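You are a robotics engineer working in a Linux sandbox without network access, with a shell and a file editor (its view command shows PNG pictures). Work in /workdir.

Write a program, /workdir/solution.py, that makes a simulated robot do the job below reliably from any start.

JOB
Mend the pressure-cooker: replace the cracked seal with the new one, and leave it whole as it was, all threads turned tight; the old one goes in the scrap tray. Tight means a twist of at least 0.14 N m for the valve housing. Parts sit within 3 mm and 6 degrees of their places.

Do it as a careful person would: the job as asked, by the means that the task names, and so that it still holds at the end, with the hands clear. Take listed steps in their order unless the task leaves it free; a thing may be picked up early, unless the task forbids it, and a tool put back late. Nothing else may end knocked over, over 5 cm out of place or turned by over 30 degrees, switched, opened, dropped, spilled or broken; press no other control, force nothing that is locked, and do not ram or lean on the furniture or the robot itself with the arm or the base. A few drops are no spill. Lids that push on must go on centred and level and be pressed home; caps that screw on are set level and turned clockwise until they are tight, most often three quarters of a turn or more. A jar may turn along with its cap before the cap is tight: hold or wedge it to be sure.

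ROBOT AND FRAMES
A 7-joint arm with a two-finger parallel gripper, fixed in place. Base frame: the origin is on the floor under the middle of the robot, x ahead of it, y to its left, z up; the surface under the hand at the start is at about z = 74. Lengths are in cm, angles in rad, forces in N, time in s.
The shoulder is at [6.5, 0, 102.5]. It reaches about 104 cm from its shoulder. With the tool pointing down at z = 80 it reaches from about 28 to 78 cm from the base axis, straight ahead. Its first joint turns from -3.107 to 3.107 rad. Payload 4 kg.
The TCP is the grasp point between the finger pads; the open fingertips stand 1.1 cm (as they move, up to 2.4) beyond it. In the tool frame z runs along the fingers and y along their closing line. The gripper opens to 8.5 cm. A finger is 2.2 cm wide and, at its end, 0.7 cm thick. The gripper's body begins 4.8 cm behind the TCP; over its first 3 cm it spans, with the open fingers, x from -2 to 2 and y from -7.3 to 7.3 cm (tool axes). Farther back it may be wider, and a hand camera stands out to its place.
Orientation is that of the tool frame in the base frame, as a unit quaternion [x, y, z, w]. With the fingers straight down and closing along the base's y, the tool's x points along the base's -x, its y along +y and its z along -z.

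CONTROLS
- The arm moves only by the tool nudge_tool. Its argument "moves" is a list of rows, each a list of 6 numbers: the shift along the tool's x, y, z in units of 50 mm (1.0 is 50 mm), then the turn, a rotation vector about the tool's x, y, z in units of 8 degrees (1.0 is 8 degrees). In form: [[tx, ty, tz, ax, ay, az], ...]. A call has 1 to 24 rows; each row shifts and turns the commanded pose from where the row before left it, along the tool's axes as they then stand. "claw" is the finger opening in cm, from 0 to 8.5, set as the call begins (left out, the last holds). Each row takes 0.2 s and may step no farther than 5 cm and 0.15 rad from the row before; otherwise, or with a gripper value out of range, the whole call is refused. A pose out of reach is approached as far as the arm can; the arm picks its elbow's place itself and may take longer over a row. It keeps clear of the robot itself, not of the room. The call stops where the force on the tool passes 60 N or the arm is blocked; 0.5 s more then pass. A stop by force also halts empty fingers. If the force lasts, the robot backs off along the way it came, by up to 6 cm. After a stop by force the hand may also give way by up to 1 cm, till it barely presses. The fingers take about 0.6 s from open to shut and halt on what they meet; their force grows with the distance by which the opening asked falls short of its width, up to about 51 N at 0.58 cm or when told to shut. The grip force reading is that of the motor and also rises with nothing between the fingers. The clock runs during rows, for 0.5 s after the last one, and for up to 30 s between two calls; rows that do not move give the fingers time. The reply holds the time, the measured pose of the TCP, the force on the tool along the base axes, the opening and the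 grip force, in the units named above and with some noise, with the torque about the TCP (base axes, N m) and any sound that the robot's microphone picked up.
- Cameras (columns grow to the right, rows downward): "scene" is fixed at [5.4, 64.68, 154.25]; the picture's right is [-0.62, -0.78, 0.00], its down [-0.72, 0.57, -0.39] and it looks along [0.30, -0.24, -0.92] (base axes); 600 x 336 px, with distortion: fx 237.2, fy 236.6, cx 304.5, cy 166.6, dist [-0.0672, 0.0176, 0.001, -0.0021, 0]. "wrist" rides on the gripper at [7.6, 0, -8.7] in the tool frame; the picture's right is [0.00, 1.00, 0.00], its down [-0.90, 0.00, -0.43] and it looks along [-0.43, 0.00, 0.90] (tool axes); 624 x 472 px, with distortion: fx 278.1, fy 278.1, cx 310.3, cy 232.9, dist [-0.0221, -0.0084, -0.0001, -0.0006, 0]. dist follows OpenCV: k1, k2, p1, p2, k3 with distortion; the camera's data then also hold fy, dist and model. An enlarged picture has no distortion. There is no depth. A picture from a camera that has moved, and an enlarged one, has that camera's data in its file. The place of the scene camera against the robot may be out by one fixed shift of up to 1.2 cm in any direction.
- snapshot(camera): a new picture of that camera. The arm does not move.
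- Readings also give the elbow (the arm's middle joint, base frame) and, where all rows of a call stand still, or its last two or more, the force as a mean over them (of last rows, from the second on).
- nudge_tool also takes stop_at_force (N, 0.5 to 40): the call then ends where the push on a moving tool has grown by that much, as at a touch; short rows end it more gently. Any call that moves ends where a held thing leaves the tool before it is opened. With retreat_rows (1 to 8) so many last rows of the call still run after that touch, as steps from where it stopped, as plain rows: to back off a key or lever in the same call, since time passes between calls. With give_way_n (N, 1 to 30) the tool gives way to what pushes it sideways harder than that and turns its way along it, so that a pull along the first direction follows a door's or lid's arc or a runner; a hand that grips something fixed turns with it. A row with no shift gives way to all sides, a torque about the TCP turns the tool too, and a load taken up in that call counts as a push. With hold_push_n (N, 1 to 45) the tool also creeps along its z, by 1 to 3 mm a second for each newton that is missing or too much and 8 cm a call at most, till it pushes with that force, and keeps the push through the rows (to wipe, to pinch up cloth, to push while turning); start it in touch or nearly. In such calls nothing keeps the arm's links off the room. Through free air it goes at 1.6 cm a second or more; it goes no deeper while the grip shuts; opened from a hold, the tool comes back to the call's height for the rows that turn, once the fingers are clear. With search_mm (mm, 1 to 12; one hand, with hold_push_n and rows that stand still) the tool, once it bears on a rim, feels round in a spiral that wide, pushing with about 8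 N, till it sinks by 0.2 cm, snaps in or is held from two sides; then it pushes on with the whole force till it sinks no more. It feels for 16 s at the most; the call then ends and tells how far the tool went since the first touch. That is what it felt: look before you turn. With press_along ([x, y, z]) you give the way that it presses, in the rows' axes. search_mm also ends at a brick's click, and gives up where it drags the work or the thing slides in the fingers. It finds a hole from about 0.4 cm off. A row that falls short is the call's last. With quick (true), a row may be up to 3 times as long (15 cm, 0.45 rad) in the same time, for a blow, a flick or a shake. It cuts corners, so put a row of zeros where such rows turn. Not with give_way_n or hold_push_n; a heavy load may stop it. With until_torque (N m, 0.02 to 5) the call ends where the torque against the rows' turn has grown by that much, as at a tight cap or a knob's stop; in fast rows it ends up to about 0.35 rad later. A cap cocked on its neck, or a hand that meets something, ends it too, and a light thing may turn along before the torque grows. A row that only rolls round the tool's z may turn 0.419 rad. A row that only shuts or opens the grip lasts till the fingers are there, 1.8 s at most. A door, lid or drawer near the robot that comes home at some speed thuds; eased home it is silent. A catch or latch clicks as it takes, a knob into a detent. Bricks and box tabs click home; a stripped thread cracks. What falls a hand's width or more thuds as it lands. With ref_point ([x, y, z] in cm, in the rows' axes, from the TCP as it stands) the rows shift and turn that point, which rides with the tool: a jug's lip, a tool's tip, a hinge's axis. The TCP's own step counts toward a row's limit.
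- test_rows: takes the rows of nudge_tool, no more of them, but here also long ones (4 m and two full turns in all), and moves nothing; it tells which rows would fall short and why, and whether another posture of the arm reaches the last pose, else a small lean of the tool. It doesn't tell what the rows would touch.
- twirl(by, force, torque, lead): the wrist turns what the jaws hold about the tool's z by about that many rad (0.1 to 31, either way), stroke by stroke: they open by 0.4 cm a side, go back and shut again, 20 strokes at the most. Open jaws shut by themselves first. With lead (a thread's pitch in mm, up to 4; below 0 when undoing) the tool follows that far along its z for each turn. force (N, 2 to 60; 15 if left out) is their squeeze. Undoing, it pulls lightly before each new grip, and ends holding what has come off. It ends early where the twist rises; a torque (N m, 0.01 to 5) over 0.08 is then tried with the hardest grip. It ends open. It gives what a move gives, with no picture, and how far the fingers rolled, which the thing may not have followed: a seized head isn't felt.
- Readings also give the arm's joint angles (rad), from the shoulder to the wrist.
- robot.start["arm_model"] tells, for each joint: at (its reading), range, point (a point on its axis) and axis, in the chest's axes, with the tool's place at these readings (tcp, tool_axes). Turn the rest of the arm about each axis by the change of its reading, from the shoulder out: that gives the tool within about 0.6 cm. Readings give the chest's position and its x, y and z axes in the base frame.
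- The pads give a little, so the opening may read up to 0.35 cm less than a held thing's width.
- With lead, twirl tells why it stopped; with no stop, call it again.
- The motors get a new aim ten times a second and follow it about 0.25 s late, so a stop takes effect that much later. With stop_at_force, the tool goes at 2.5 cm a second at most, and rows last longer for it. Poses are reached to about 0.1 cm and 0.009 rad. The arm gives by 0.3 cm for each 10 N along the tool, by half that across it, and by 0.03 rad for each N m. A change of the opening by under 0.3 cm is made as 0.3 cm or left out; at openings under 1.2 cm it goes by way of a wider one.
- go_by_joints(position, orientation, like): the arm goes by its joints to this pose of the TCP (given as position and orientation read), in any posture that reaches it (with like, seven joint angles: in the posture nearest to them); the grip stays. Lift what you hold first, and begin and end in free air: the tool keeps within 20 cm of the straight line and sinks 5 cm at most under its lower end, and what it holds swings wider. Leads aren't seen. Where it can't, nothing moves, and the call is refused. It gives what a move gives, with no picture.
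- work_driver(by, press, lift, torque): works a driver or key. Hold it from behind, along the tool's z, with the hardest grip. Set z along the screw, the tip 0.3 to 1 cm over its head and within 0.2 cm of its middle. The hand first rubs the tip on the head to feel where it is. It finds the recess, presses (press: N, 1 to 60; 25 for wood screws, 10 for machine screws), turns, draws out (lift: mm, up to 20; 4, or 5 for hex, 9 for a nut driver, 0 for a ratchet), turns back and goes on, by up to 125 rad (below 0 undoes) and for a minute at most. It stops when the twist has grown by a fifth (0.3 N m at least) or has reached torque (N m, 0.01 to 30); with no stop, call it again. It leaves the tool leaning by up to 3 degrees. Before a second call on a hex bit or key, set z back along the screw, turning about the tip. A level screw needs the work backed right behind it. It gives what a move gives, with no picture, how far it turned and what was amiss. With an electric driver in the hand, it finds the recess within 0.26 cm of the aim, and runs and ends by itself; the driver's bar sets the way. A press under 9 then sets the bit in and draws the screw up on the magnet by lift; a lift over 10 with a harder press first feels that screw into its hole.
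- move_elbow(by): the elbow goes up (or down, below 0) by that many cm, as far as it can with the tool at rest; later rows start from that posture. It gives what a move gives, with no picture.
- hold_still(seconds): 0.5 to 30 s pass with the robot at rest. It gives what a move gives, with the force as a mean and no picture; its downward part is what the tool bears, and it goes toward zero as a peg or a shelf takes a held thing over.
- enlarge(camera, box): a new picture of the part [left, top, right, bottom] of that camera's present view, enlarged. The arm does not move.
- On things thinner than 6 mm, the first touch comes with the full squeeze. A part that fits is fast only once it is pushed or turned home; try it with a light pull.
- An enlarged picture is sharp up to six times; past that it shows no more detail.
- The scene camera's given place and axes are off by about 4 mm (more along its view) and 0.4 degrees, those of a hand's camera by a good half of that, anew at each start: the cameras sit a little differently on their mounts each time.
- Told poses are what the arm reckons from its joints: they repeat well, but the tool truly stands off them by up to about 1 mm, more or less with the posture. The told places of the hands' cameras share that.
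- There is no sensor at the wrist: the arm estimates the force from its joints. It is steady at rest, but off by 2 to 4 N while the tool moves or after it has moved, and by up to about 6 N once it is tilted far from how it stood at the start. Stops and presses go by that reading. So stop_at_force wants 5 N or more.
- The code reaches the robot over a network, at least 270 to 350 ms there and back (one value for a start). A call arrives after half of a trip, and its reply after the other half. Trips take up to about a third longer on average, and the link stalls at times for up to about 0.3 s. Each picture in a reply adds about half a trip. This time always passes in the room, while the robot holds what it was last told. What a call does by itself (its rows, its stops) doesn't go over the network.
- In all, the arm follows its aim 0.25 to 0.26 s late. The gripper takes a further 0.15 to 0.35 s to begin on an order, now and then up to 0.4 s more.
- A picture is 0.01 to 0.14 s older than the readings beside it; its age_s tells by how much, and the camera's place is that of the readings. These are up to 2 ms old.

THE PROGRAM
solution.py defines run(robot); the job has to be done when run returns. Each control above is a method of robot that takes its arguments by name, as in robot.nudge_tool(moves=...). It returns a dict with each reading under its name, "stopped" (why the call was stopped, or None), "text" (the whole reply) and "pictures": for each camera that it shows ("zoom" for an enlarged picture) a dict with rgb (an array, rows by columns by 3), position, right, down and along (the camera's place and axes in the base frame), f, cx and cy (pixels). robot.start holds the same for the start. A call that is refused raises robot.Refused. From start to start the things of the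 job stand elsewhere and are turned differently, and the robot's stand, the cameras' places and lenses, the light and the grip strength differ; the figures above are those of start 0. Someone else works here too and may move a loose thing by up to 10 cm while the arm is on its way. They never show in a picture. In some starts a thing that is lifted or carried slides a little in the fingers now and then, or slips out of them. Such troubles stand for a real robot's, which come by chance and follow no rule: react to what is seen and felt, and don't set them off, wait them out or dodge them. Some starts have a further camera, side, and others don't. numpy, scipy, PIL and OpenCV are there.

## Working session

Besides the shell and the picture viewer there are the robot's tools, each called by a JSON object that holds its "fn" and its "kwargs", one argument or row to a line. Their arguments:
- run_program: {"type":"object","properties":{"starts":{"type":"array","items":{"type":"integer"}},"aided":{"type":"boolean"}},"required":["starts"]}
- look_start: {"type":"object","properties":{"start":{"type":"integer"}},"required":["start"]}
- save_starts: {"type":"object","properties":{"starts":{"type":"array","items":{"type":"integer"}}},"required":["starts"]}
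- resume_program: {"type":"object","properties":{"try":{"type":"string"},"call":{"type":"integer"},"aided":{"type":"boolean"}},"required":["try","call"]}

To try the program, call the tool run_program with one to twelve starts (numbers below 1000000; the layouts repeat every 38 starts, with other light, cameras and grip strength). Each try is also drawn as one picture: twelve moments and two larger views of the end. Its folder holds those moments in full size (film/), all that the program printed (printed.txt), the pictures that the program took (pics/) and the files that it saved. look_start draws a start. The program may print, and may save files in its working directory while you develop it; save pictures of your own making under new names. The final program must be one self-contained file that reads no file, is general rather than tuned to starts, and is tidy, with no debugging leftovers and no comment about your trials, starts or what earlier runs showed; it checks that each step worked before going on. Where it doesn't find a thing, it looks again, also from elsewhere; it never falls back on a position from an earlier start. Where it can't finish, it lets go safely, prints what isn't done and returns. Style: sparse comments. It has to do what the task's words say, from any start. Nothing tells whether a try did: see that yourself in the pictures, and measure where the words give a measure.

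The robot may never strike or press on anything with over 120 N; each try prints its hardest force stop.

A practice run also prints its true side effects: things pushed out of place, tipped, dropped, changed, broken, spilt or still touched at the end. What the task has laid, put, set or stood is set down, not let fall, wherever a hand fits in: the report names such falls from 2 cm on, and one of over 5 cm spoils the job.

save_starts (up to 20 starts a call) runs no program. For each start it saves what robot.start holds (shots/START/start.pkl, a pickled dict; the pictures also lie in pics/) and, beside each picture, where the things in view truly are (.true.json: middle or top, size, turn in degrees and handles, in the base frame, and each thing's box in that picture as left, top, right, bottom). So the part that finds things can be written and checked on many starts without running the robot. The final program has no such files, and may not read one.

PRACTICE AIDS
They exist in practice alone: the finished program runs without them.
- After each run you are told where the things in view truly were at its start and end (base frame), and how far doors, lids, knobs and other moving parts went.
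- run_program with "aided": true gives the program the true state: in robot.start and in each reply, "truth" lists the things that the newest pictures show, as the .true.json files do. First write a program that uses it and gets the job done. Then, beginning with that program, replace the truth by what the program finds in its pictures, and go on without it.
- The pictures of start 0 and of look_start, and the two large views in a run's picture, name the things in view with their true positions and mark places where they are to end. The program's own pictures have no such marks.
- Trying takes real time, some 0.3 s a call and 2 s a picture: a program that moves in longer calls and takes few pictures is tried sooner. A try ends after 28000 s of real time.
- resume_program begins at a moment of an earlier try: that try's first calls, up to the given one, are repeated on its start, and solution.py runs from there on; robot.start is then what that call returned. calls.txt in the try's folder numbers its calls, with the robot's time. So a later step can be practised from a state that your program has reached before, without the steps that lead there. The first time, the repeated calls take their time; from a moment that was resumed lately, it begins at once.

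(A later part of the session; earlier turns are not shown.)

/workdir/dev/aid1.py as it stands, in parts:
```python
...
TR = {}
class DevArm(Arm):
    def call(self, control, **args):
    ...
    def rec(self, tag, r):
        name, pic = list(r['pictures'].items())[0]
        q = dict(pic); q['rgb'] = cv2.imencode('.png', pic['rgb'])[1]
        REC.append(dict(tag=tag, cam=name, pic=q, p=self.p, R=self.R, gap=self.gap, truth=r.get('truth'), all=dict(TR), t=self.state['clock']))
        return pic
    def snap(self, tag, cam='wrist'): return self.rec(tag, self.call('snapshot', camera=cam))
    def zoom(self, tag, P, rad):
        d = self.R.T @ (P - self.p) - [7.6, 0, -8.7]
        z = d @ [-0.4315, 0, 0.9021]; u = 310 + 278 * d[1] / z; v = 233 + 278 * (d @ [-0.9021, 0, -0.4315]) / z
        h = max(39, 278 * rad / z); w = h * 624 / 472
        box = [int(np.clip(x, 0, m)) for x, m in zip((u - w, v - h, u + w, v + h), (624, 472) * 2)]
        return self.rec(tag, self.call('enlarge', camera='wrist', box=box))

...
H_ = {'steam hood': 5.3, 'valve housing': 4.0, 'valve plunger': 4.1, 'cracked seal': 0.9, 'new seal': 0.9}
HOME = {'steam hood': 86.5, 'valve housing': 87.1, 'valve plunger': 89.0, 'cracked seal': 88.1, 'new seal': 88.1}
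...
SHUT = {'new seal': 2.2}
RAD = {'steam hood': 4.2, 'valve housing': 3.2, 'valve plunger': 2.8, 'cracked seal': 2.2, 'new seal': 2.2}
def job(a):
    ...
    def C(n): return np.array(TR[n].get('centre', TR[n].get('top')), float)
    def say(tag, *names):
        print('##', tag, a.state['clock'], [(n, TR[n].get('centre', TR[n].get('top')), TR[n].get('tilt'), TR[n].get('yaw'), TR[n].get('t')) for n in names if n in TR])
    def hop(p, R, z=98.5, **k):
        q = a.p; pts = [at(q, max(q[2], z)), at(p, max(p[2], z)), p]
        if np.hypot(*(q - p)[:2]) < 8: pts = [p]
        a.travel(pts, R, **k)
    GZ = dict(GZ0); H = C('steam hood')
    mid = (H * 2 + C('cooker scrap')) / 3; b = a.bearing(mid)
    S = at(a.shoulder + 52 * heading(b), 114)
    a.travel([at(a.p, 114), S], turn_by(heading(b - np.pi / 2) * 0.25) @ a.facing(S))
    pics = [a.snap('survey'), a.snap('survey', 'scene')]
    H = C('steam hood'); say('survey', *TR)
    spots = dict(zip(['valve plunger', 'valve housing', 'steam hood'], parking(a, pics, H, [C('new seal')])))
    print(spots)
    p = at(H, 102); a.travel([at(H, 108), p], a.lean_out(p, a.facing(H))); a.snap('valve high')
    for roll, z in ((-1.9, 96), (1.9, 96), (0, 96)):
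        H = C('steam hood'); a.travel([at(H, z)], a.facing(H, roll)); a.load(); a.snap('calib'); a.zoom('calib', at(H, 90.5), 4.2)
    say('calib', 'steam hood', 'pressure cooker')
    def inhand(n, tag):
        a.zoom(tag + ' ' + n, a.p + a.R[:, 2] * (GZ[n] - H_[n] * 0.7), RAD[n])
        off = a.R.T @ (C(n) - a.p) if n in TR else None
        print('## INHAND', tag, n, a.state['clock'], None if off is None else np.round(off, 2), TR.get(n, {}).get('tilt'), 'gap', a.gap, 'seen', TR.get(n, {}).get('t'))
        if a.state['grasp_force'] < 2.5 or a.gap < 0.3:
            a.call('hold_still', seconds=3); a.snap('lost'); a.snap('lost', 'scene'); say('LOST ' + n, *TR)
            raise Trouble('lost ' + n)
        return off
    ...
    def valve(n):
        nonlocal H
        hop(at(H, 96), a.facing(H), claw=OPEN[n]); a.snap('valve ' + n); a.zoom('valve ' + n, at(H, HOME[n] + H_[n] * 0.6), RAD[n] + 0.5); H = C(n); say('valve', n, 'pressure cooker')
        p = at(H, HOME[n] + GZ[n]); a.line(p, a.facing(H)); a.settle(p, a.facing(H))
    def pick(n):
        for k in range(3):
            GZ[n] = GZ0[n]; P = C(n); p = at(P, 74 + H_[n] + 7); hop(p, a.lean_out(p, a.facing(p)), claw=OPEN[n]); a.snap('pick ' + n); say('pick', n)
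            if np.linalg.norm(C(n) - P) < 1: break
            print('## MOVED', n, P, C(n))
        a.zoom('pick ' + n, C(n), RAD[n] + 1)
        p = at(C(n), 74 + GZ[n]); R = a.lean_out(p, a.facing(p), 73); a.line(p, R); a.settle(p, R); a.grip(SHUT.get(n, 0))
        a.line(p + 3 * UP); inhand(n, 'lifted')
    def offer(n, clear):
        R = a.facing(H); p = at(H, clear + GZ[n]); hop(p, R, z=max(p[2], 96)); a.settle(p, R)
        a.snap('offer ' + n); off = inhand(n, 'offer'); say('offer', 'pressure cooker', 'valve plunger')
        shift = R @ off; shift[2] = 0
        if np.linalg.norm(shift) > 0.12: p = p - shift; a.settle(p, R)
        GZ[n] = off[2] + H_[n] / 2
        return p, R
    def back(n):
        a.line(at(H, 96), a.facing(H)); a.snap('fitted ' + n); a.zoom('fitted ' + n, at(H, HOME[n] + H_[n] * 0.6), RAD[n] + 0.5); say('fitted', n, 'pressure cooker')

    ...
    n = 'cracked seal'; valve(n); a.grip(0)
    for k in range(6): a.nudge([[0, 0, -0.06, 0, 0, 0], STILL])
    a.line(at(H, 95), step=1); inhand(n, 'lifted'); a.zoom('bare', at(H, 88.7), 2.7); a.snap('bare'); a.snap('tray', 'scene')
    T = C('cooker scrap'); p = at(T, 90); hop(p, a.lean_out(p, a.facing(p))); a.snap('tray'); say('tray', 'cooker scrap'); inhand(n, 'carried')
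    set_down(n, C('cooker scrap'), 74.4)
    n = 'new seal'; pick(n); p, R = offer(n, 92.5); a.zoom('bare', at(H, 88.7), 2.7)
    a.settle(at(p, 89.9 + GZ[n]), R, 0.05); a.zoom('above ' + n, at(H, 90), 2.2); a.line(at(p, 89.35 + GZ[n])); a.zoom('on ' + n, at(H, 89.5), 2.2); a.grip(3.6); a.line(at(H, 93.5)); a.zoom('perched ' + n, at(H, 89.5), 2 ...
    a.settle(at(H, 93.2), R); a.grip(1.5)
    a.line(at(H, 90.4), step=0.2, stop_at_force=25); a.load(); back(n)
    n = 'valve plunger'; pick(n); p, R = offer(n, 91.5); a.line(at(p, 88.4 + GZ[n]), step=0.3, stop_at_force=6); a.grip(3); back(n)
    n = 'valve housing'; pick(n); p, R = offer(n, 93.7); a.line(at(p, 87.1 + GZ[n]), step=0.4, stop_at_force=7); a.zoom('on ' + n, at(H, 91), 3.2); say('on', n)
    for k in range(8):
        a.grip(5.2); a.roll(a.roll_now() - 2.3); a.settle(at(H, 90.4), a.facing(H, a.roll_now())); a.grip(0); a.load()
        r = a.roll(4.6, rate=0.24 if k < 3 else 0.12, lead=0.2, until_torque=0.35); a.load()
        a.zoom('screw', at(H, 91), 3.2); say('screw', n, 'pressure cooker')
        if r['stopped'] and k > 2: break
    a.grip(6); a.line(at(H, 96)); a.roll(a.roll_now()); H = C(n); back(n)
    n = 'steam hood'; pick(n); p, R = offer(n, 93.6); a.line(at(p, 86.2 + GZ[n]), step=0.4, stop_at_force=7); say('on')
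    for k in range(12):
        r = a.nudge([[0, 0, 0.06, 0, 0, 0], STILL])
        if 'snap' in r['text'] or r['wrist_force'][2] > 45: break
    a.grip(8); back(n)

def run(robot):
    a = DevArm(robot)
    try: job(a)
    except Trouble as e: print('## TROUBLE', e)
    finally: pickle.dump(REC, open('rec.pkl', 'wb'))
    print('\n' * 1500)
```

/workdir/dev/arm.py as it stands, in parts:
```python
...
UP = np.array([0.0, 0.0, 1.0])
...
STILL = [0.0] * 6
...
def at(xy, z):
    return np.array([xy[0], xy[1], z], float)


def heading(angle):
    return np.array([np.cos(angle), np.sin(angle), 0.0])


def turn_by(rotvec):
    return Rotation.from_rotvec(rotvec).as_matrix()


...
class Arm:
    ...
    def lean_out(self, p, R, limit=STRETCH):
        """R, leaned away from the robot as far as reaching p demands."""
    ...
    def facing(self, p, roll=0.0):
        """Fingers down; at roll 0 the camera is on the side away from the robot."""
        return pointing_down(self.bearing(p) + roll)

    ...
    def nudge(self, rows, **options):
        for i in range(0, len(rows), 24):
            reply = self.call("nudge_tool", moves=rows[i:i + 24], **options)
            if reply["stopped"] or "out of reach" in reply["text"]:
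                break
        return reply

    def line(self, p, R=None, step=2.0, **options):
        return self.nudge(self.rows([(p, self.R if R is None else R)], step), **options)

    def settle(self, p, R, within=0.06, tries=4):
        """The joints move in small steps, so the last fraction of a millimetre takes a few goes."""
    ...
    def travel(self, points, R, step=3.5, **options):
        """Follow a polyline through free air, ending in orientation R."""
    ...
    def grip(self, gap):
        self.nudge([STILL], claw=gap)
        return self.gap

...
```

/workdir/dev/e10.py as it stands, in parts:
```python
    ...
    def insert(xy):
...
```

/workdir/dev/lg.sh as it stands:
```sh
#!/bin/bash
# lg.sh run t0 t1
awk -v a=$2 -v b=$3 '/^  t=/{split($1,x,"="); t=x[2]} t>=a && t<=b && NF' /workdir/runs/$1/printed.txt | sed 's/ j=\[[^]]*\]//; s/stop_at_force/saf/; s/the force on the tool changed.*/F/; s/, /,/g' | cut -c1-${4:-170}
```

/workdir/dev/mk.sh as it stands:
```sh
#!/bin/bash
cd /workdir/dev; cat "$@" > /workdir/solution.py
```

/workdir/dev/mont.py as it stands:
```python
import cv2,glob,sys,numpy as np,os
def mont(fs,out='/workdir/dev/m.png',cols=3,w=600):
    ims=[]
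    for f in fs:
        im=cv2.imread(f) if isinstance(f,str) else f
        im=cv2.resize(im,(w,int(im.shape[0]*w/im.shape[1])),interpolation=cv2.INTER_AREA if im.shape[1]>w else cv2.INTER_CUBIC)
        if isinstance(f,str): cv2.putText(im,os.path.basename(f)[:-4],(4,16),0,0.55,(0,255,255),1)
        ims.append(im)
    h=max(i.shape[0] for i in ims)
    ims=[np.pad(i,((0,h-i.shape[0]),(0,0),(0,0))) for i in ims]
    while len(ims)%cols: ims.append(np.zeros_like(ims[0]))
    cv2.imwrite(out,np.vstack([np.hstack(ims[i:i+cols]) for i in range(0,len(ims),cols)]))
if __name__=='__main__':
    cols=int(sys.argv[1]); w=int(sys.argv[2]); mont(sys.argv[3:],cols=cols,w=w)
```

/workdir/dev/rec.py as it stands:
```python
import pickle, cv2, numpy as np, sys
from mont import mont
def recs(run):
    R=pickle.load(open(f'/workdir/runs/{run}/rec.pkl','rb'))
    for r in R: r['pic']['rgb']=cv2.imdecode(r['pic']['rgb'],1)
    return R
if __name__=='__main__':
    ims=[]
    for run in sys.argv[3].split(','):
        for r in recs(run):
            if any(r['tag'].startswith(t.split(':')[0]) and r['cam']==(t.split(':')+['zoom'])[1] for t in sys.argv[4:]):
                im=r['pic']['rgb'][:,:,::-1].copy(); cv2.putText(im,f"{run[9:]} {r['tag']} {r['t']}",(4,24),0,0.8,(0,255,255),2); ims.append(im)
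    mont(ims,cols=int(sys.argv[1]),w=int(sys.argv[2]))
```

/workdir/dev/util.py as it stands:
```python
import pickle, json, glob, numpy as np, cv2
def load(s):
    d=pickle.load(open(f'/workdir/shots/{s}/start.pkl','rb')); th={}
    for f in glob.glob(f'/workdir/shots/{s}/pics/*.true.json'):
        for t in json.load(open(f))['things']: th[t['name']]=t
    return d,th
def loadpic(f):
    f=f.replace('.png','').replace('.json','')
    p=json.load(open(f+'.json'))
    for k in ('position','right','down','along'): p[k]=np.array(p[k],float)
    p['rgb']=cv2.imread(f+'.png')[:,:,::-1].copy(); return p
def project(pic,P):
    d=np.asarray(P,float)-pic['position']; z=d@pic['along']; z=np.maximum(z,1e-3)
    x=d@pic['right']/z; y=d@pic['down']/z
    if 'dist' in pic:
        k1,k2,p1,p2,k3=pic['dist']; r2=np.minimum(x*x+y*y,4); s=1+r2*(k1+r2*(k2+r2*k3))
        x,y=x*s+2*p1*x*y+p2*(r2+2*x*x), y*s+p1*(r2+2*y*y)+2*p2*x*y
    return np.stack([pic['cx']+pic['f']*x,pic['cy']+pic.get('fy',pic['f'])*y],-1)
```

```bash
cd /workdir; dev/lg.sh 018_start7 258 273 200; dev/lg.sh 018_start10 238 249 200; python3 - <<'EOF'
import sys; sys.path.insert(0,'dev')
from util import *
for s in (21,0,1,2,27,5):
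    d,th=load(s); print(s,d['position'],d['orientation'],d['joint angles'],d['elbow'])
EOF
```

```text
  t=258.5 nudge15 {'saf': 25} p=[48.55,-49.77,91.67] F=[-0.9,3.0,15.3] Tz=0.01 gap=1.52 g=0.4  
  t=260.0 nudge3 {} p=[48.55,-49.77,91.63] F=[-0.9,2.9,15.2] Tz=0.02 gap=1.52 g=0.8  
  t=261.5 nudge3 {} p=[48.32,-49.65,94.84] F=[-2.8,-1.0,-0.7] Tz=-0.16 gap=1.52 g=0.0  
## fitted 261.5 [('new seal',[48.4,-49.8,88.7],0,-149.0,261.5),('pressure cooker',[53.0,-47.7,81.7],0,24.0,261.5)]
  t=266.0 nudge12 {'claw': 3} p=[27.92,-45.15,85.1] F=[-1.0,0.3,-0.3] Tz=-0.03 gap=3.0 g=0.1  
## pick 266.0 [('valve plunger',[28.0,-45.1,76.0],0,10.0,266.0)]
  t=268.9 nudge4 {} p=[28.03,-45.08,77.98] F=[0.5,0.3,-0.5] Tz=-0.08 gap=3.0 g=0.2  
  t=270.6 nudge1 {'claw': 0} p=[28.05,-45.09,78.02] F=[0.5,0.2,-0.7] Tz=-0.08 gap=0.0 g=34.7  
  t=272.6 nudge2 {} p=[27.83,-45.18,81.02] F=[-0.6,-0.9,-1.6] Tz=-0.2 gap=0.0 g=33.7  
## INHAND lifted valve plunger 272.6 [-3.86  8.6   5.03] 0 gap 0.0 seen 272.6
  t=238.6 nudge3 {} p=[42.86,-44.99,95.02] F=[1.6,0.8,-0.9] Tz=0.0 gap=1.51 g=0.1  
## fitted 238.6 [('new seal',[42.8,-45.0,88.6],0,46.0,238.6),('pressure cooker',[47.7,-45.8,81.7],0,-10.0,238.6)]
  t=243.0 nudge12 {'claw': 3} p=[22.06,-45.17,84.95] F=[1.6,0.0,-1.1] Tz=0.0 gap=2.99 g=0.1  
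## pick 243.0 [('valve plunger',[22.0,-45.2,76.0],0,-30.0,243.0)]
  t=245.8 nudge4 {} p=[22.01,-45.24,78.0] F=[0.0,-0.3,-1.4] Tz=0.05 gap=2.99 g=0.0  
  t=247.2 nudge1 {'claw': 0} p=[22.02,-45.22,78.04] F=[0.5,0.3,-0.9] Tz=0.03 gap=0.0 g=32.2  
  t=248.5 nudge2 {} p=[21.95,-45.16,81.01] F=[3.1,-1.5,-0.3] Tz=-0.04 gap=0.0 g=32.0  
## INHAND lifted valve plunger 248.5 [ 7.81 -3.99  5.  ] 0 gap 0.0 seen 248.5
21 [1.75, 37.54, 106.26] [0.0, 1.0, 0.0, 0.0] [1.658, 0.171, -0.026, 1.616, 0.005, 1.354, 1.457] [5.9, 7.09, 143.91]
0 [4.49, 37.36, 107.25] [0.0, 1.0, -0.001, 0.0] [1.6, 0.157, -0.009, 1.602, 0.002, 1.386, 1.531] [6.31, 6.59, 144.0]
1 [13.23, 42.89, 106.88] [0.0, 1.0, 0.0, 0.001] [1.396, 0.3, -0.009, 1.426, 0.003, 1.415, 1.737] [8.71, 12.09, 142.7]
2 [46.41, -28.26, 106.81] [-0.002, 1.0, -0.001, 0.001] [-0.33, 0.457, 0.478, 1.232, -0.204, 1.497, -2.36] [23.59, -6.71, 140.11]
27 [45.77, 4.3, 110.65] [0.0, 1.0, 0.0, 0.001] [-0.684, 0.429, -1.227, 1.405, 0.403, 1.581, 2.635] [18.49, -11.5, 140.99]
5 [38.07, 25.72, 115.74] [0.0, 1.0, 0.0, 0.0] [0.63, 0.239, -0.058, 1.227, 0.014, 1.677, 2.456] [14.3, 5.4, 143.41]
```

View /workdir/runs/018_start21/film.png

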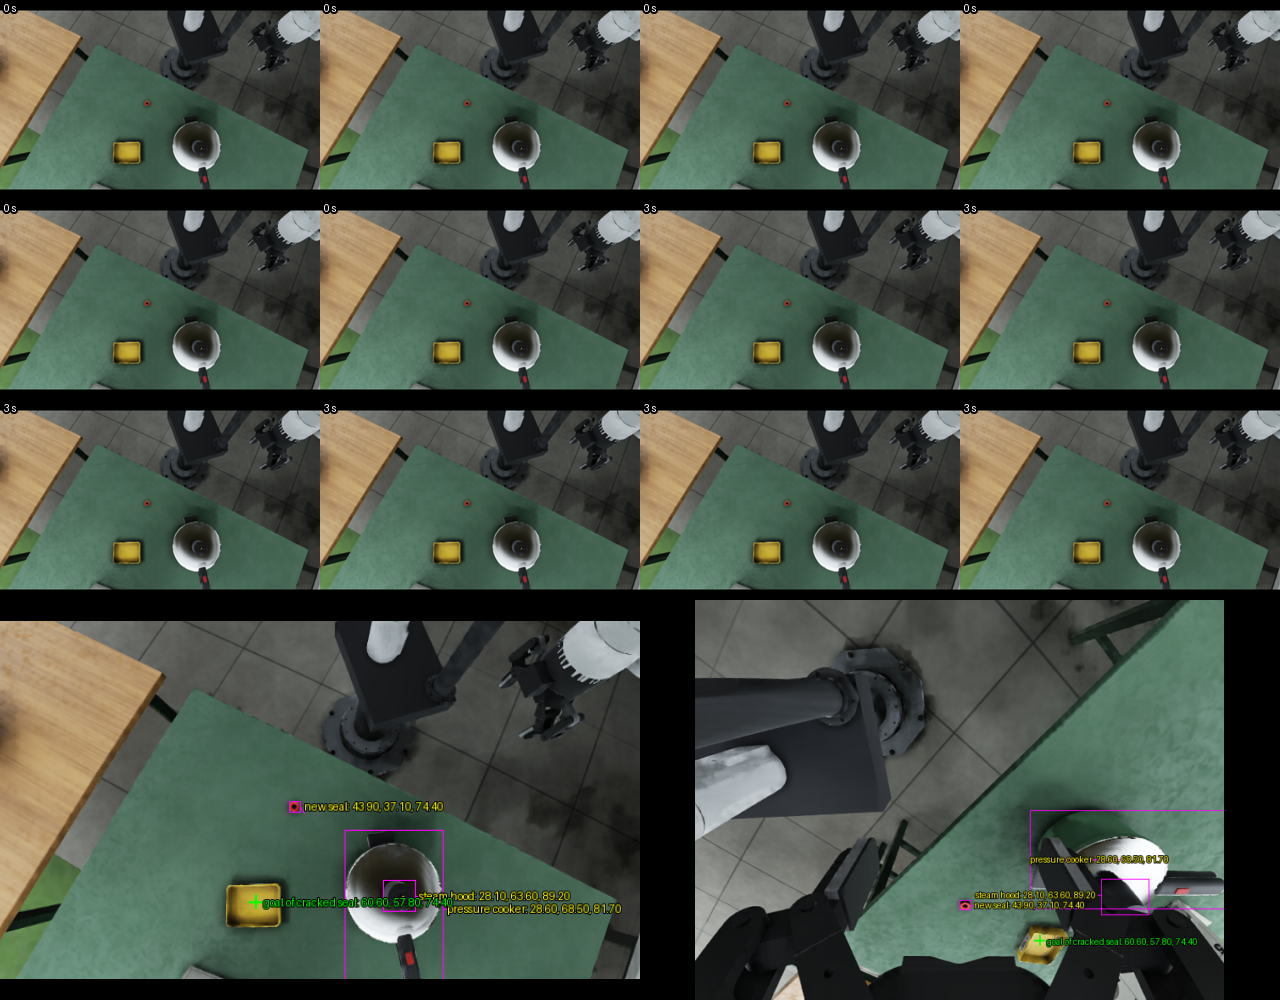

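```bash
cd /workdir; python3 - <<'EOF'
import sys; sys.path.insert(0,'dev')
from util import *
for s in range(38):
    d,th=load(s); sc=d['pictures']['scene']; print(s,d['position'],np.round(d['joint angles'],1).tolist(),np.round(sc['position']).tolist(), 'side' in d['pictures'], th['steam hood']['centre'][:2])
EOF
```

```text
0 [4.49, 37.36, 107.25] [1.6, 0.2, -0.0, 1.6, 0.0, 1.4, 1.5] [5.0, 65.0, 154.0] False [27.3, 47.4]
1 [13.23, 42.89, 106.88] [1.4, 0.3, -0.0, 1.4, 0.0, 1.4, 1.7] [40.0, 65.0, 154.0] False [46.3, 55.5]
2 [46.41, -28.26, 106.81] [-0.3, 0.5, 0.5, 1.2, -0.2, 1.5, -2.4] [23.0, -50.0, 154.0] False [27.4, -62.1]
3 [21.24, 31.01, 111.61] [1.1, 0.1, -0.0, 1.6, 0.0, 1.5, 2.0] [40.0, 50.0, 154.0] False [32.5, 58.6]
4 [23.54, 34.69, 114.98] [1.1, 0.2, 0.0, 1.3, -0.0, 1.6, 2.0] [40.0, 50.0, 154.0] True [27.8, 62.5]
5 [38.07, 25.72, 115.74] [0.6, 0.2, -0.1, 1.2, 0.0, 1.7, 2.5] [22.0, 50.0, 154.0] False [30.2, 60.6]
6 [10.02, 36.24, 114.8] [1.4, 0.1, -0.0, 1.4, 0.0, 1.6, 1.7] [22.0, 65.0, 154.0] True [21.5, 56.6]
7 [40.51, -21.7, 113.2] [-0.2, 0.2, 0.5, 1.3, -0.1, 1.6, -2.5] [6.0, -65.0, 154.0] False [48.5, -49.7]
8 [18.21, 42.25, 108.4] [1.3, 0.3, 0.0, 1.4, -0.0, 1.5, 1.9] [40.0, 65.0, 154.0] True [32.0, 56.4]
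9 [5.27, 37.29, 108.92] [1.6, 0.1, -0.0, 1.6, 0.0, 1.4, 1.6] [40.0, 50.0, 154.0] False [22.5, 57.7]
10 [45.85, -10.87, 112.21] [0.1, 0.2, 0.5, 1.4, -0.1, 1.6, -2.7] [6.0, -65.0, 154.0] False [43.0, -45.0]
11 [43.19, 15.74, 116.83] [-0.0, 0.3, -0.6, 1.2, 0.2, 1.7, 2.6] [6.0, 65.0, 154.0] False [33.5, 44.9]
12 [-6.16, 37.12, 112.26] [1.4, 0.2, -0.7, 1.4, 0.1, 1.6, 1.1] [39.0, 50.0, 154.0] True [28.3, 61.1]
13 [15.57, 34.22, 110.29] [1.3, 0.1, -0.0, 1.6, 0.0, 1.5, 1.8] [39.0, 65.0, 138.0] False [22.3, 59.1]
14 [33.48, 26.47, 108.5] [0.7, 0.2, -0.1, 1.5, 0.0, 1.4, 2.4] [40.0, 65.0, 154.0] False [39.0, 59.6]
15 [28.41, 24.62, 113.69] [0.8, 0.0, -0.0, 1.5, 0.0, 1.6, 2.3] [5.0, 64.0, 154.0] False [40.7, 53.5]
16 [35.99, 10.98, 114.41] [0.1, 0.0, -0.2, 1.5, 0.0, 1.6, 2.8] [6.0, 50.0, 138.0] False [33.1, 51.8]
17 [26.46, 26.72, 115.35] [0.9, 0.1, -0.0, 1.5, 0.0, 1.6, 2.2] [22.0, 50.0, 138.0] False [41.4, 52.3]
18 [0.76, -37.61, 115.27] [-1.4, 0.2, 0.4, 1.4, -0.1, 1.6, -1.4] [40.0, -65.0, 138.0] False [53.0, -47.0]
19 [48.68, 20.19, 112.03] [0.1, 0.4, -0.6, 1.1, 0.2, 1.6, 2.5] [22.0, 64.0, 154.0] False [46.3, 46.7]
20 [26.46, 26.73, 114.7] [0.9, 0.1, -0.0, 1.5, 0.0, 1.6, 2.2] [5.0, 64.0, 154.0] True [39.1, 55.9]
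21 [1.75, 37.54, 106.26] [1.7, 0.2, -0.0, 1.6, 0.0, 1.4, 1.5] [40.0, 50.0, 154.0] True [28.1, 63.6]
22 [15.68, 34.21, 113.87] [1.3, 0.1, -0.0, 1.5, 0.0, 1.6, 1.8] [40.0, 65.0, 154.0] True [28.6, 61.6]
23 [13.26, 40.85, 108.41] [1.4, 0.2, -0.0, 1.4, 0.0, 1.4, 1.7] [40.0, -49.0, 155.0] False [25.2, 64.3]
24 [48.32, 24.98, 109.1] [0.3, 0.5, -0.4, 1.1, 0.2, 1.6, 2.5] [22.0, 50.0, 154.0] False [34.7, 48.9]
25 [26.4, 26.76, 114.14] [0.9, 0.1, -0.0, 1.5, 0.0, 1.6, 2.2] [5.0, 50.0, 154.0] True [30.3, 61.9]
26 [26.2, 27.0, 112.95] [0.9, 0.1, -0.0, 1.5, 0.0, 1.6, 2.2] [40.0, -49.0, 139.0] True [63.3, 17.0]
27 [45.77, 4.3, 110.65] [-0.7, 0.4, -1.2, 1.4, 0.4, 1.6, 2.6] [22.0, 64.0, 155.0] True [65.6, -14.6]
28 [-1.81, 37.59, 112.65] [1.6, 0.2, -0.2, 1.4, 0.0, 1.6, 1.3] [5.0, 65.0, 154.0] False [35.3, 52.5]
29 [39.79, -23.02, 111.99] [-0.2, 0.2, 0.5, 1.4, -0.1, 1.6, -2.4] [23.0, -65.0, 139.0] True [64.0, -16.1]
30 [16.97, 33.58, 116.02] [1.3, 0.1, 0.0, 1.4, -0.0, 1.7, 1.9] [40.0, 64.0, 138.0] True [26.0, 62.9]
31 [45.01, 9.53, 107.12] [-0.5, 0.4, -1.0, 1.5, 0.3, 1.4, 2.6] [6.0, 50.0, 154.0] False [31.5, 57.5]
32 [1.56, 44.15, 107.69] [1.7, 0.3, 0.0, 1.4, -0.0, 1.4, 1.5] [40.0, 50.0, 154.0] True [31.7, 62.9]
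33 [31.19, -33.81, 107.27] [-0.9, 0.3, 0.0, 1.5, -0.0, 1.4, -2.2] [40.0, -65.0, 154.0] True [51.2, -37.1]
34 [11.64, -35.7, 111.79] [-1.4, 0.1, 0.0, 1.5, -0.0, 1.5, -1.7] [6.0, -50.0, 138.0] True [40.6, -48.3]
35 [45.59, 6.2, 111.92] [-0.6, 0.4, -1.2, 1.4, 0.4, 1.6, 2.6] [5.0, 65.0, 154.0] True [40.7, 54.4]
36 [33.92, 30.94, 108.43] [0.8, 0.3, 0.0, 1.4, -0.0, 1.4, 2.3] [22.0, -49.0, 139.0] True [55.1, 38.7]
37 [43.2, -15.66, 107.4] [0.1, 0.2, 0.6, 1.5, -0.1, 1.4, -2.6] [40.0, -49.0, 139.0] True [68.4, 8.0]
```

```bash
cd /workdir/dev
R=018_start3,018_start4,018_start5,018_start6,018_start8,018_start9,018_start15,018_start27
python3 - <<'EOF'
from rec import *
ims=[]
tags=['valve steam hood','valve valve housing','valve valve plunger','pick steam hood','pick valve housing','pick valve plunger','pick new seal']
for s in (3,4,5,6,8,9,15,27):
    R=recs(f'018_start{s}')
    for t in tags:
        r=[r for r in R if r['tag']==t and r['cam']=='zoom'][0]; ims.append(r['pic']['rgb'][:,:,::-1].copy())
mont(ims,cols=7,w=280)
EOF
```

```text
(no output)
```

View /workdir/dev/m.png

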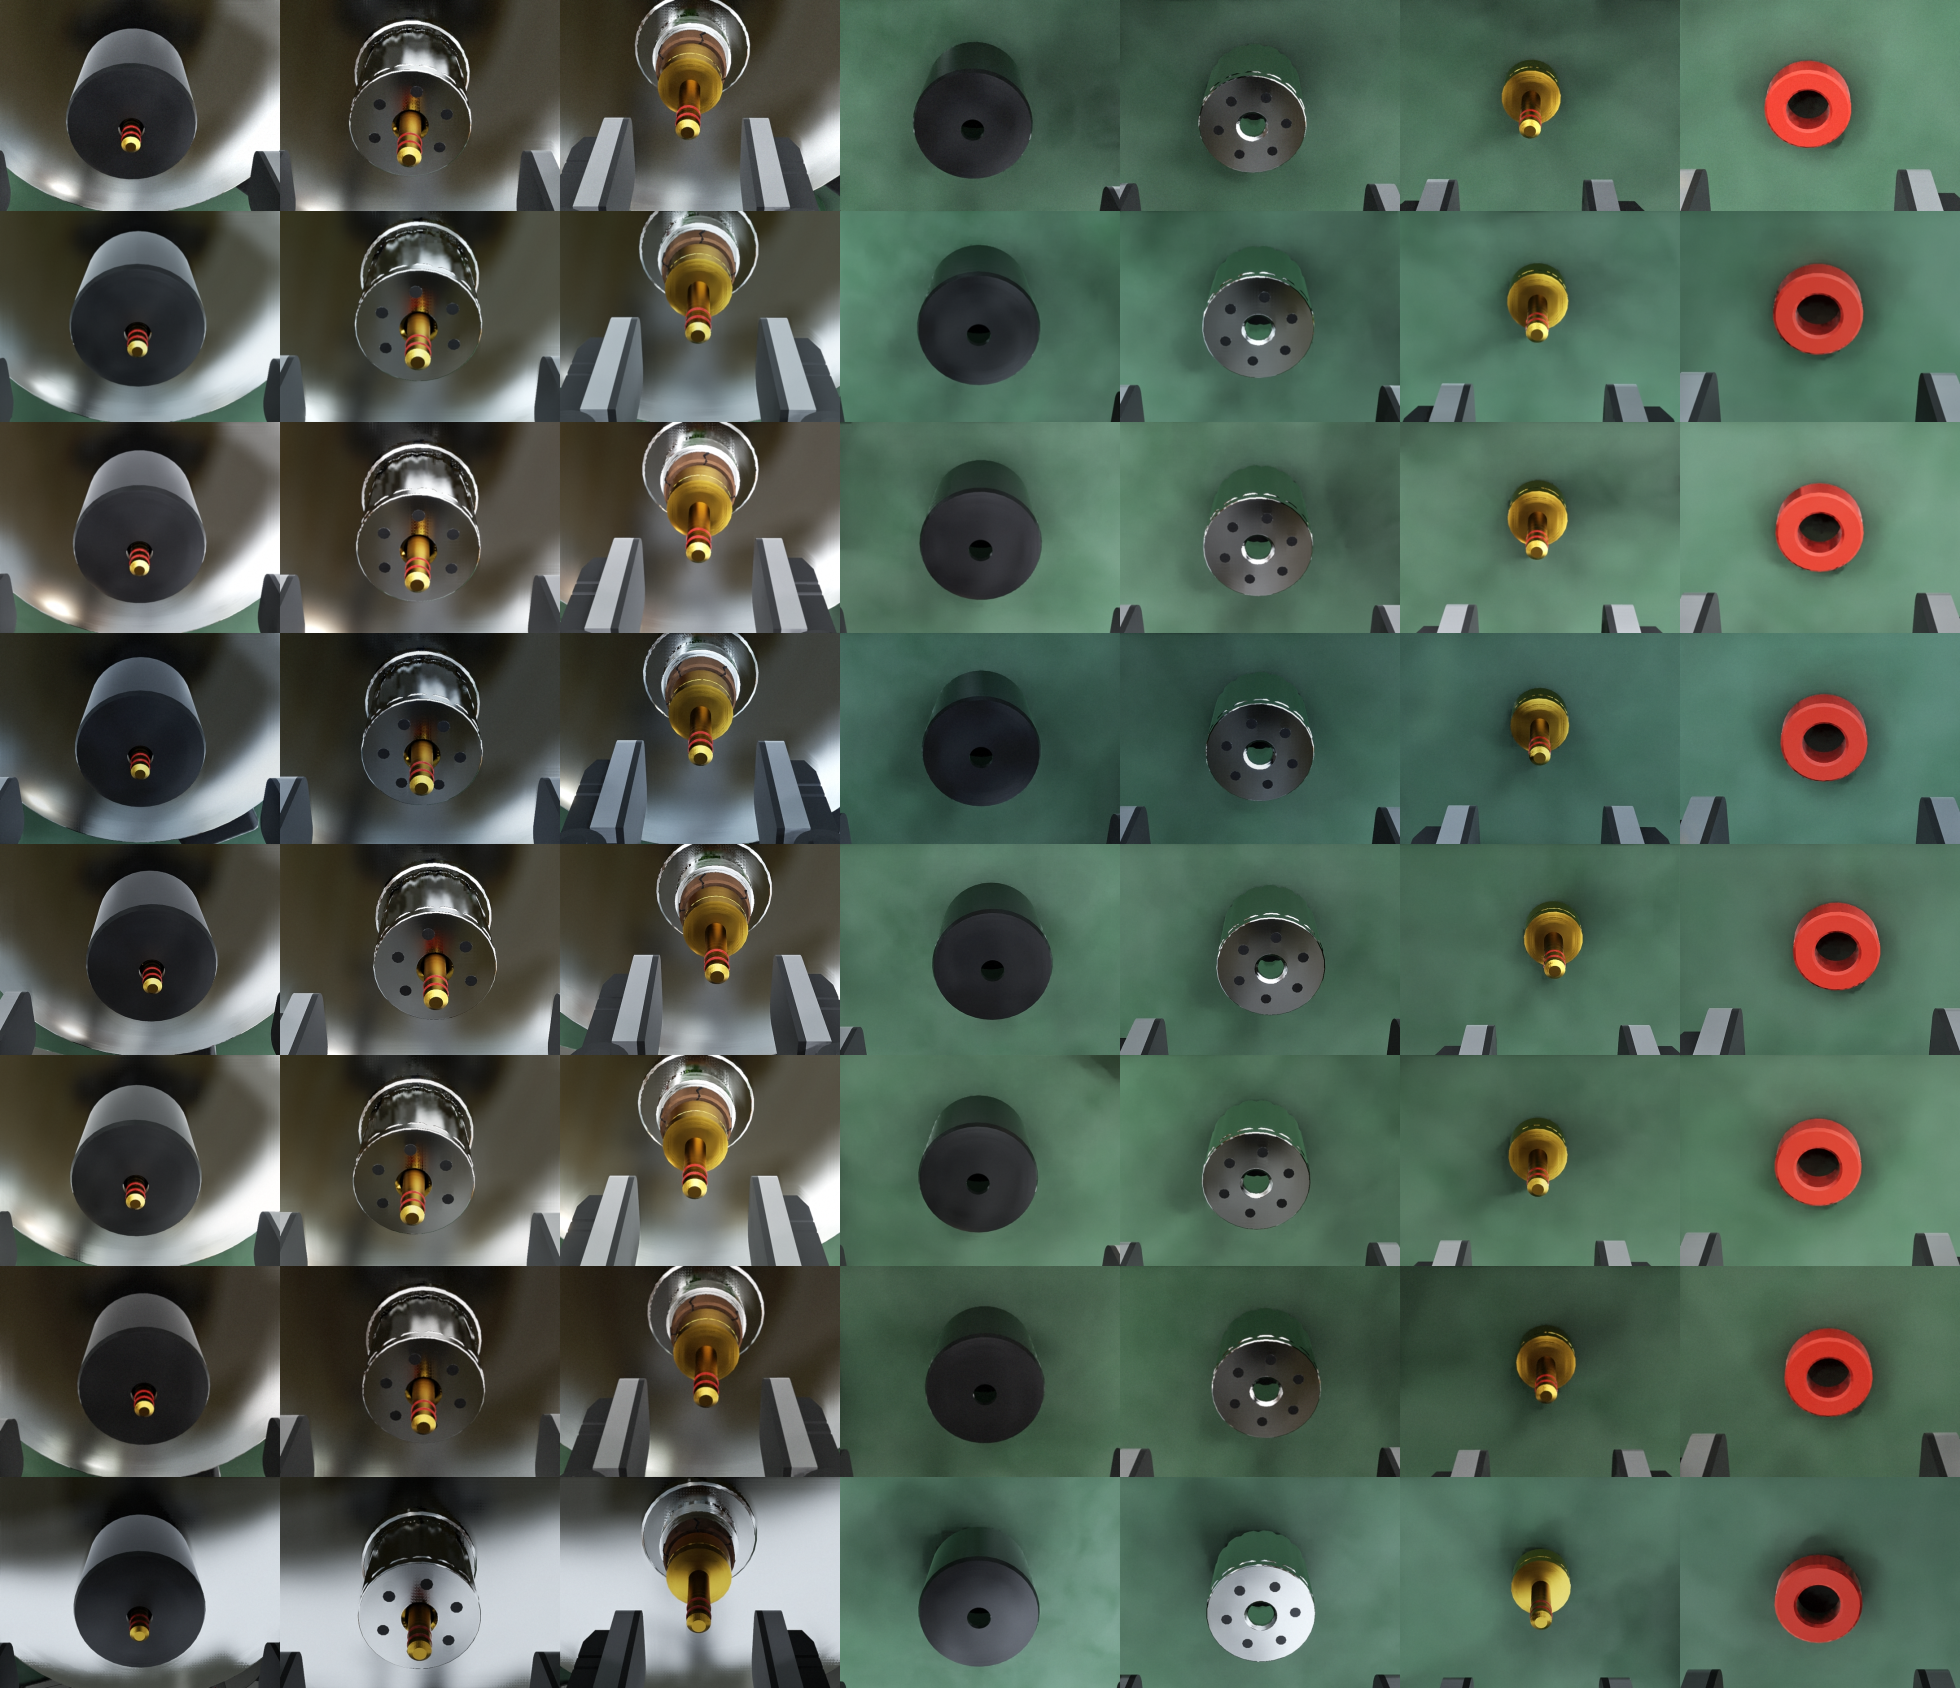

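```bash
cd /workdir; for s in 3 4 5 6 7 8 9 10 11 15 27; do echo "== $s pop: $(grep -B1 -m1 'heard: pop' runs/018_start$s/printed.txt | sed 's/.*p=\[[^,]*,[^,]*, \([^]]*\)\] F=\([^]]*\]\).* g=\([0-9.]*\).*/z=\1 F=\2 g=\3/' | tr '\n' ' ')  seal: $(grep -A9 '^## valve.*cracked' runs/018_start$s/printed.txt | grep -o 'F=[^]]*' | awk -F, '{printf "%s", $3}')"; done; grep -h -o "heard: [a-z ,]*" runs/018_start*/printed.txt | sort | uniq -c; for s in 3 7 15; do grep "until_torque" -A1 runs/018_start$s/printed.txt | grep -v '^--' | sed 's/ j=\[[^]]*\]//; s/, /,/g' | cut -c1-160 | tail -4; done
```

```text
== 3 pop: z=90.16 F=[0.1, 1.7, -12.8] g=36.8 z=91.19 F=[-1.2, -0.3, 1.2] g=36.3   seal:  0.7 0.2 -6.2 -6.6 -8.0 3.4 -0.2 -1.3 -1.4
== 4 pop: z=90.16 F=[1.0, 0.1, -10.5] g=40.6 z=90.7 F=[-0.5, -0.2, 1.3] g=40.7   seal:  1.6 0.4 0.6 -5.5 -6.1 -6.5 3.2 -0.4 -0.2
== 5 pop: z=90.12 F=[0.0, -2.3, -10.8] g=46.5 z=91.11 F=[1.3, -0.8, -0.8] g=46.6   seal:  0.5 0.8 -5.6 -10.1 -10.6 3.1 -0.4 0.5 0.9
== 6 pop: z=90.14 F=[0.0, 3.8, -9.9] g=40.3 z=91.13 F=[1.0, 0.1, 1.2] g=40.6   seal:  0.0 -0.5 -0.7 -6.7 -8.6 -8.5 -1.1 -1.6 -1.2
== 7 pop: z=90.13 F=[0.5, 0.0, -16.1] g=43.6 z=91.58 F=[-0.2, 0.4, -0.7] g=43.3   seal:  0.6 0.6 -5.7 -7.2 -4.1 1.2 1.3 1.5 -0.9
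== 8 pop: z=90.13 F=[0.8, 0.3, -16.2] g=36.9 z=91.17 F=[1.3, -0.3, 0.1] g=37.7   seal:  0.5 0.0 0.1 1.3 -4.4 -6.0 -6.0 -0.3 -0.4
== 9 pop: z=90.11 F=[1.5, 1.1, -13.6] g=41.6 z=90.85 F=[-0.2, 0.6, -1.0] g=41.5   seal:  0.5 0.1 0.1 -0.5 -7.8 -12.1 -14.7 -0.6 -0.9
== 10 pop: z=90.14 F=[2.0, -0.8, -10.6] g=40.4 z=90.68 F=[0.8, -0.7, 0.7] g=41.1   seal:  -0.8 -0.5 -0.8 -4.1 -8.4 -11.0 -10.7 1.3 0.6
== 11 pop: z=90.15 F=[1.2, 2.0, -12.6] g=42.5 z=90.89 F=[-0.9, -0.3, 3.3] g=42.2   seal:  2.9 3.0 3.1 -4.6 -8.4 -8.9 2.1 1.0 0.6
== 15 pop: z=90.09 F=[2.3, -0.2, -14.3] g=48.7 z=91.17 F=[0.4, -0.4, -1.2] g=48.4   seal:  0.0 0.0 0.2 -3.8 -7.9 -11.8 -16.1 1.1 -0.5
== 27 pop: z=90.18 F=[1.6, -1.1, -13.1] g=44.6 z=90.86 F=[1.2, -0.1, 2.2] g=44.9   seal:  3.0 2.3 -1.9 -6.2 -8.6 -13.9 -14.1 3.4 0.4
     11 heard: pop
      7 heard: snap
  t=362.8 nudge16 {'until_torque': 0.35} p=[32.54,58.59,90.23] F=[0.2,0.4,1.5] Tz=-0.09 gap=3.88 g=36.3  
  t=364.1 nudge3 {} p=[32.54,58.59,90.23] F=[-0.3,0.4,1.0] Tz=-0.14 gap=3.88 g=35.8  
  t=377.4 nudge24 {'until_torque': 0.35} p=[32.38,58.61,90.32] F=[0.1,-0.6,-0.9] Tz=-0.61 gap=3.95 g=36.7 stopped in row 5: the torque grew by the amount asked;
  t=378.8 nudge3 {} p=[32.38,58.61,90.32] F=[0.6,-0.8,-0.8] Tz=-0.63 gap=3.95 g=36.7  
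  t=366.2 nudge16 {'until_torque': 0.35} p=[40.61,53.52,90.27] F=[-0.4,-2.8,0.1] Tz=0.14 gap=3.94 g=48.0  
  t=367.7 nudge3 {} p=[40.61,53.52,90.26] F=[-0.2,-2.9,0.1] Tz=0.11 gap=3.94 g=48.4  
  t=381.5 nudge24 {'until_torque': 0.35} p=[40.59,53.53,90.31] F=[-0.6,-1.1,-1.0] Tz=-0.24 gap=4.01 g=47.9 stopped in row 5: the torque grew by the amount asked
  t=383.0 nudge3 {} p=[40.59,53.53,90.31] F=[-0.7,-0.2,-1.2] Tz=-0.25 gap=4.01 g=47.7  
```

```bash
cd /workdir/dev; python3 - <<'EOF'
s=open('aid1.py').read()
s=s.replace("""    a.travel([at(a.p, 114), S], turn_by(heading(b - np.pi / 2) * 0.25) @ a.facing(S))
""","""    Rs = turn_by(heading(b - np.pi / 2) * 0.25) @ a.facing(S)
    a.call('go_by_joints', position=S.tolist(), orientation=Rotation.from_matrix(Rs).as_quat().tolist(), like=[float(b), 0.3, 0, 1.4, 0, 1.2, 0])
""")
s=s.replace("""    a.line(at(H, 90.4), step=0.2, stop_at_force=25); a.load(); back(n)""","""    a.line(at(H, 92.0), step=0.2); a.nudge([STILL] * 8, hold_push_n=40); print('## pressed', a.p, a.state['wrist_force']); back(n)""")
s=s.replace("""    for k in range(12):
        r = a.nudge([[0, 0, 0.06, 0, 0, 0], STILL])
        if 'snap' in r['text'] or r['wrist_force'][2] > 45: break
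    a.grip(8); back(n)""","""    a.grip(7); a.line(at(H, 95.2), a.lean_out(at(H, 95.2), R)); a.zoom('perched ' + n, at(H, 90.5), 4.2); a.grip(3); a.line(at(H, 94.0), step=0.3)
    r = a.nudge([STILL] * 8, hold_push_n=42); print('## pressed', a.p, a.state['wrist_force'], 'snap' in r['text']); back(n)""")
s=s.replace("""        p = at(C(n), 74 + GZ[n]); R = a.lean_out(p, a.facing(p), 73); a.line(p, R); a.settle(p, R); a.grip(SHUT.get(n, 0))
""","""        P = C(n); p = at(C(n), 74 + GZ[n]); R = a.lean_out(p, a.facing(p), 73); a.line(p, R); a.settle(p, R); a.zoom('around ' + n, P, RAD[n] + 0.5); a.snap('around ' + n, 'scene')
        if np.linalg.norm(C(n) - P) > 0.5:
            print('## MOVED late', n, P, TR[n]); a.line(p + 8 * UP); a.snap('moved'); return pick(n)
        a.grip(SHUT.get(n, 0))
""")
s=s.replace("a.line(p, a.facing(H)); a.settle(p, a.facing(H))\n","a.line(p, a.facing(H)); a.settle(p, a.facing(H)); a.zoom('around valve ' + n, at(H, HOME[n] + H_[n] * 0.6), RAD[n] + 0.5)\n")
s=s.replace("print('\\n' * 1500)","print('.' * 1500)")
s=s.replace("    H = C('steam hood'); say('survey'","    H = C('steam hood'); C0 = C('pressure cooker'); say('survey'")
s=s.replace("a.snap('offer ' + n); off = inhand(n, 'offer');","a.snap('offer ' + n); off = inhand(n, 'offer'); a.zoom('target ' + n, at(H, 89), 3.2);")
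open('aid1.py','w').write(s)
EOF
./mk.sh arm.py aid1.py; python3 -c "import ast;ast.parse(open('/workdir/solution.py').read())"
```

```text
(no output)
```

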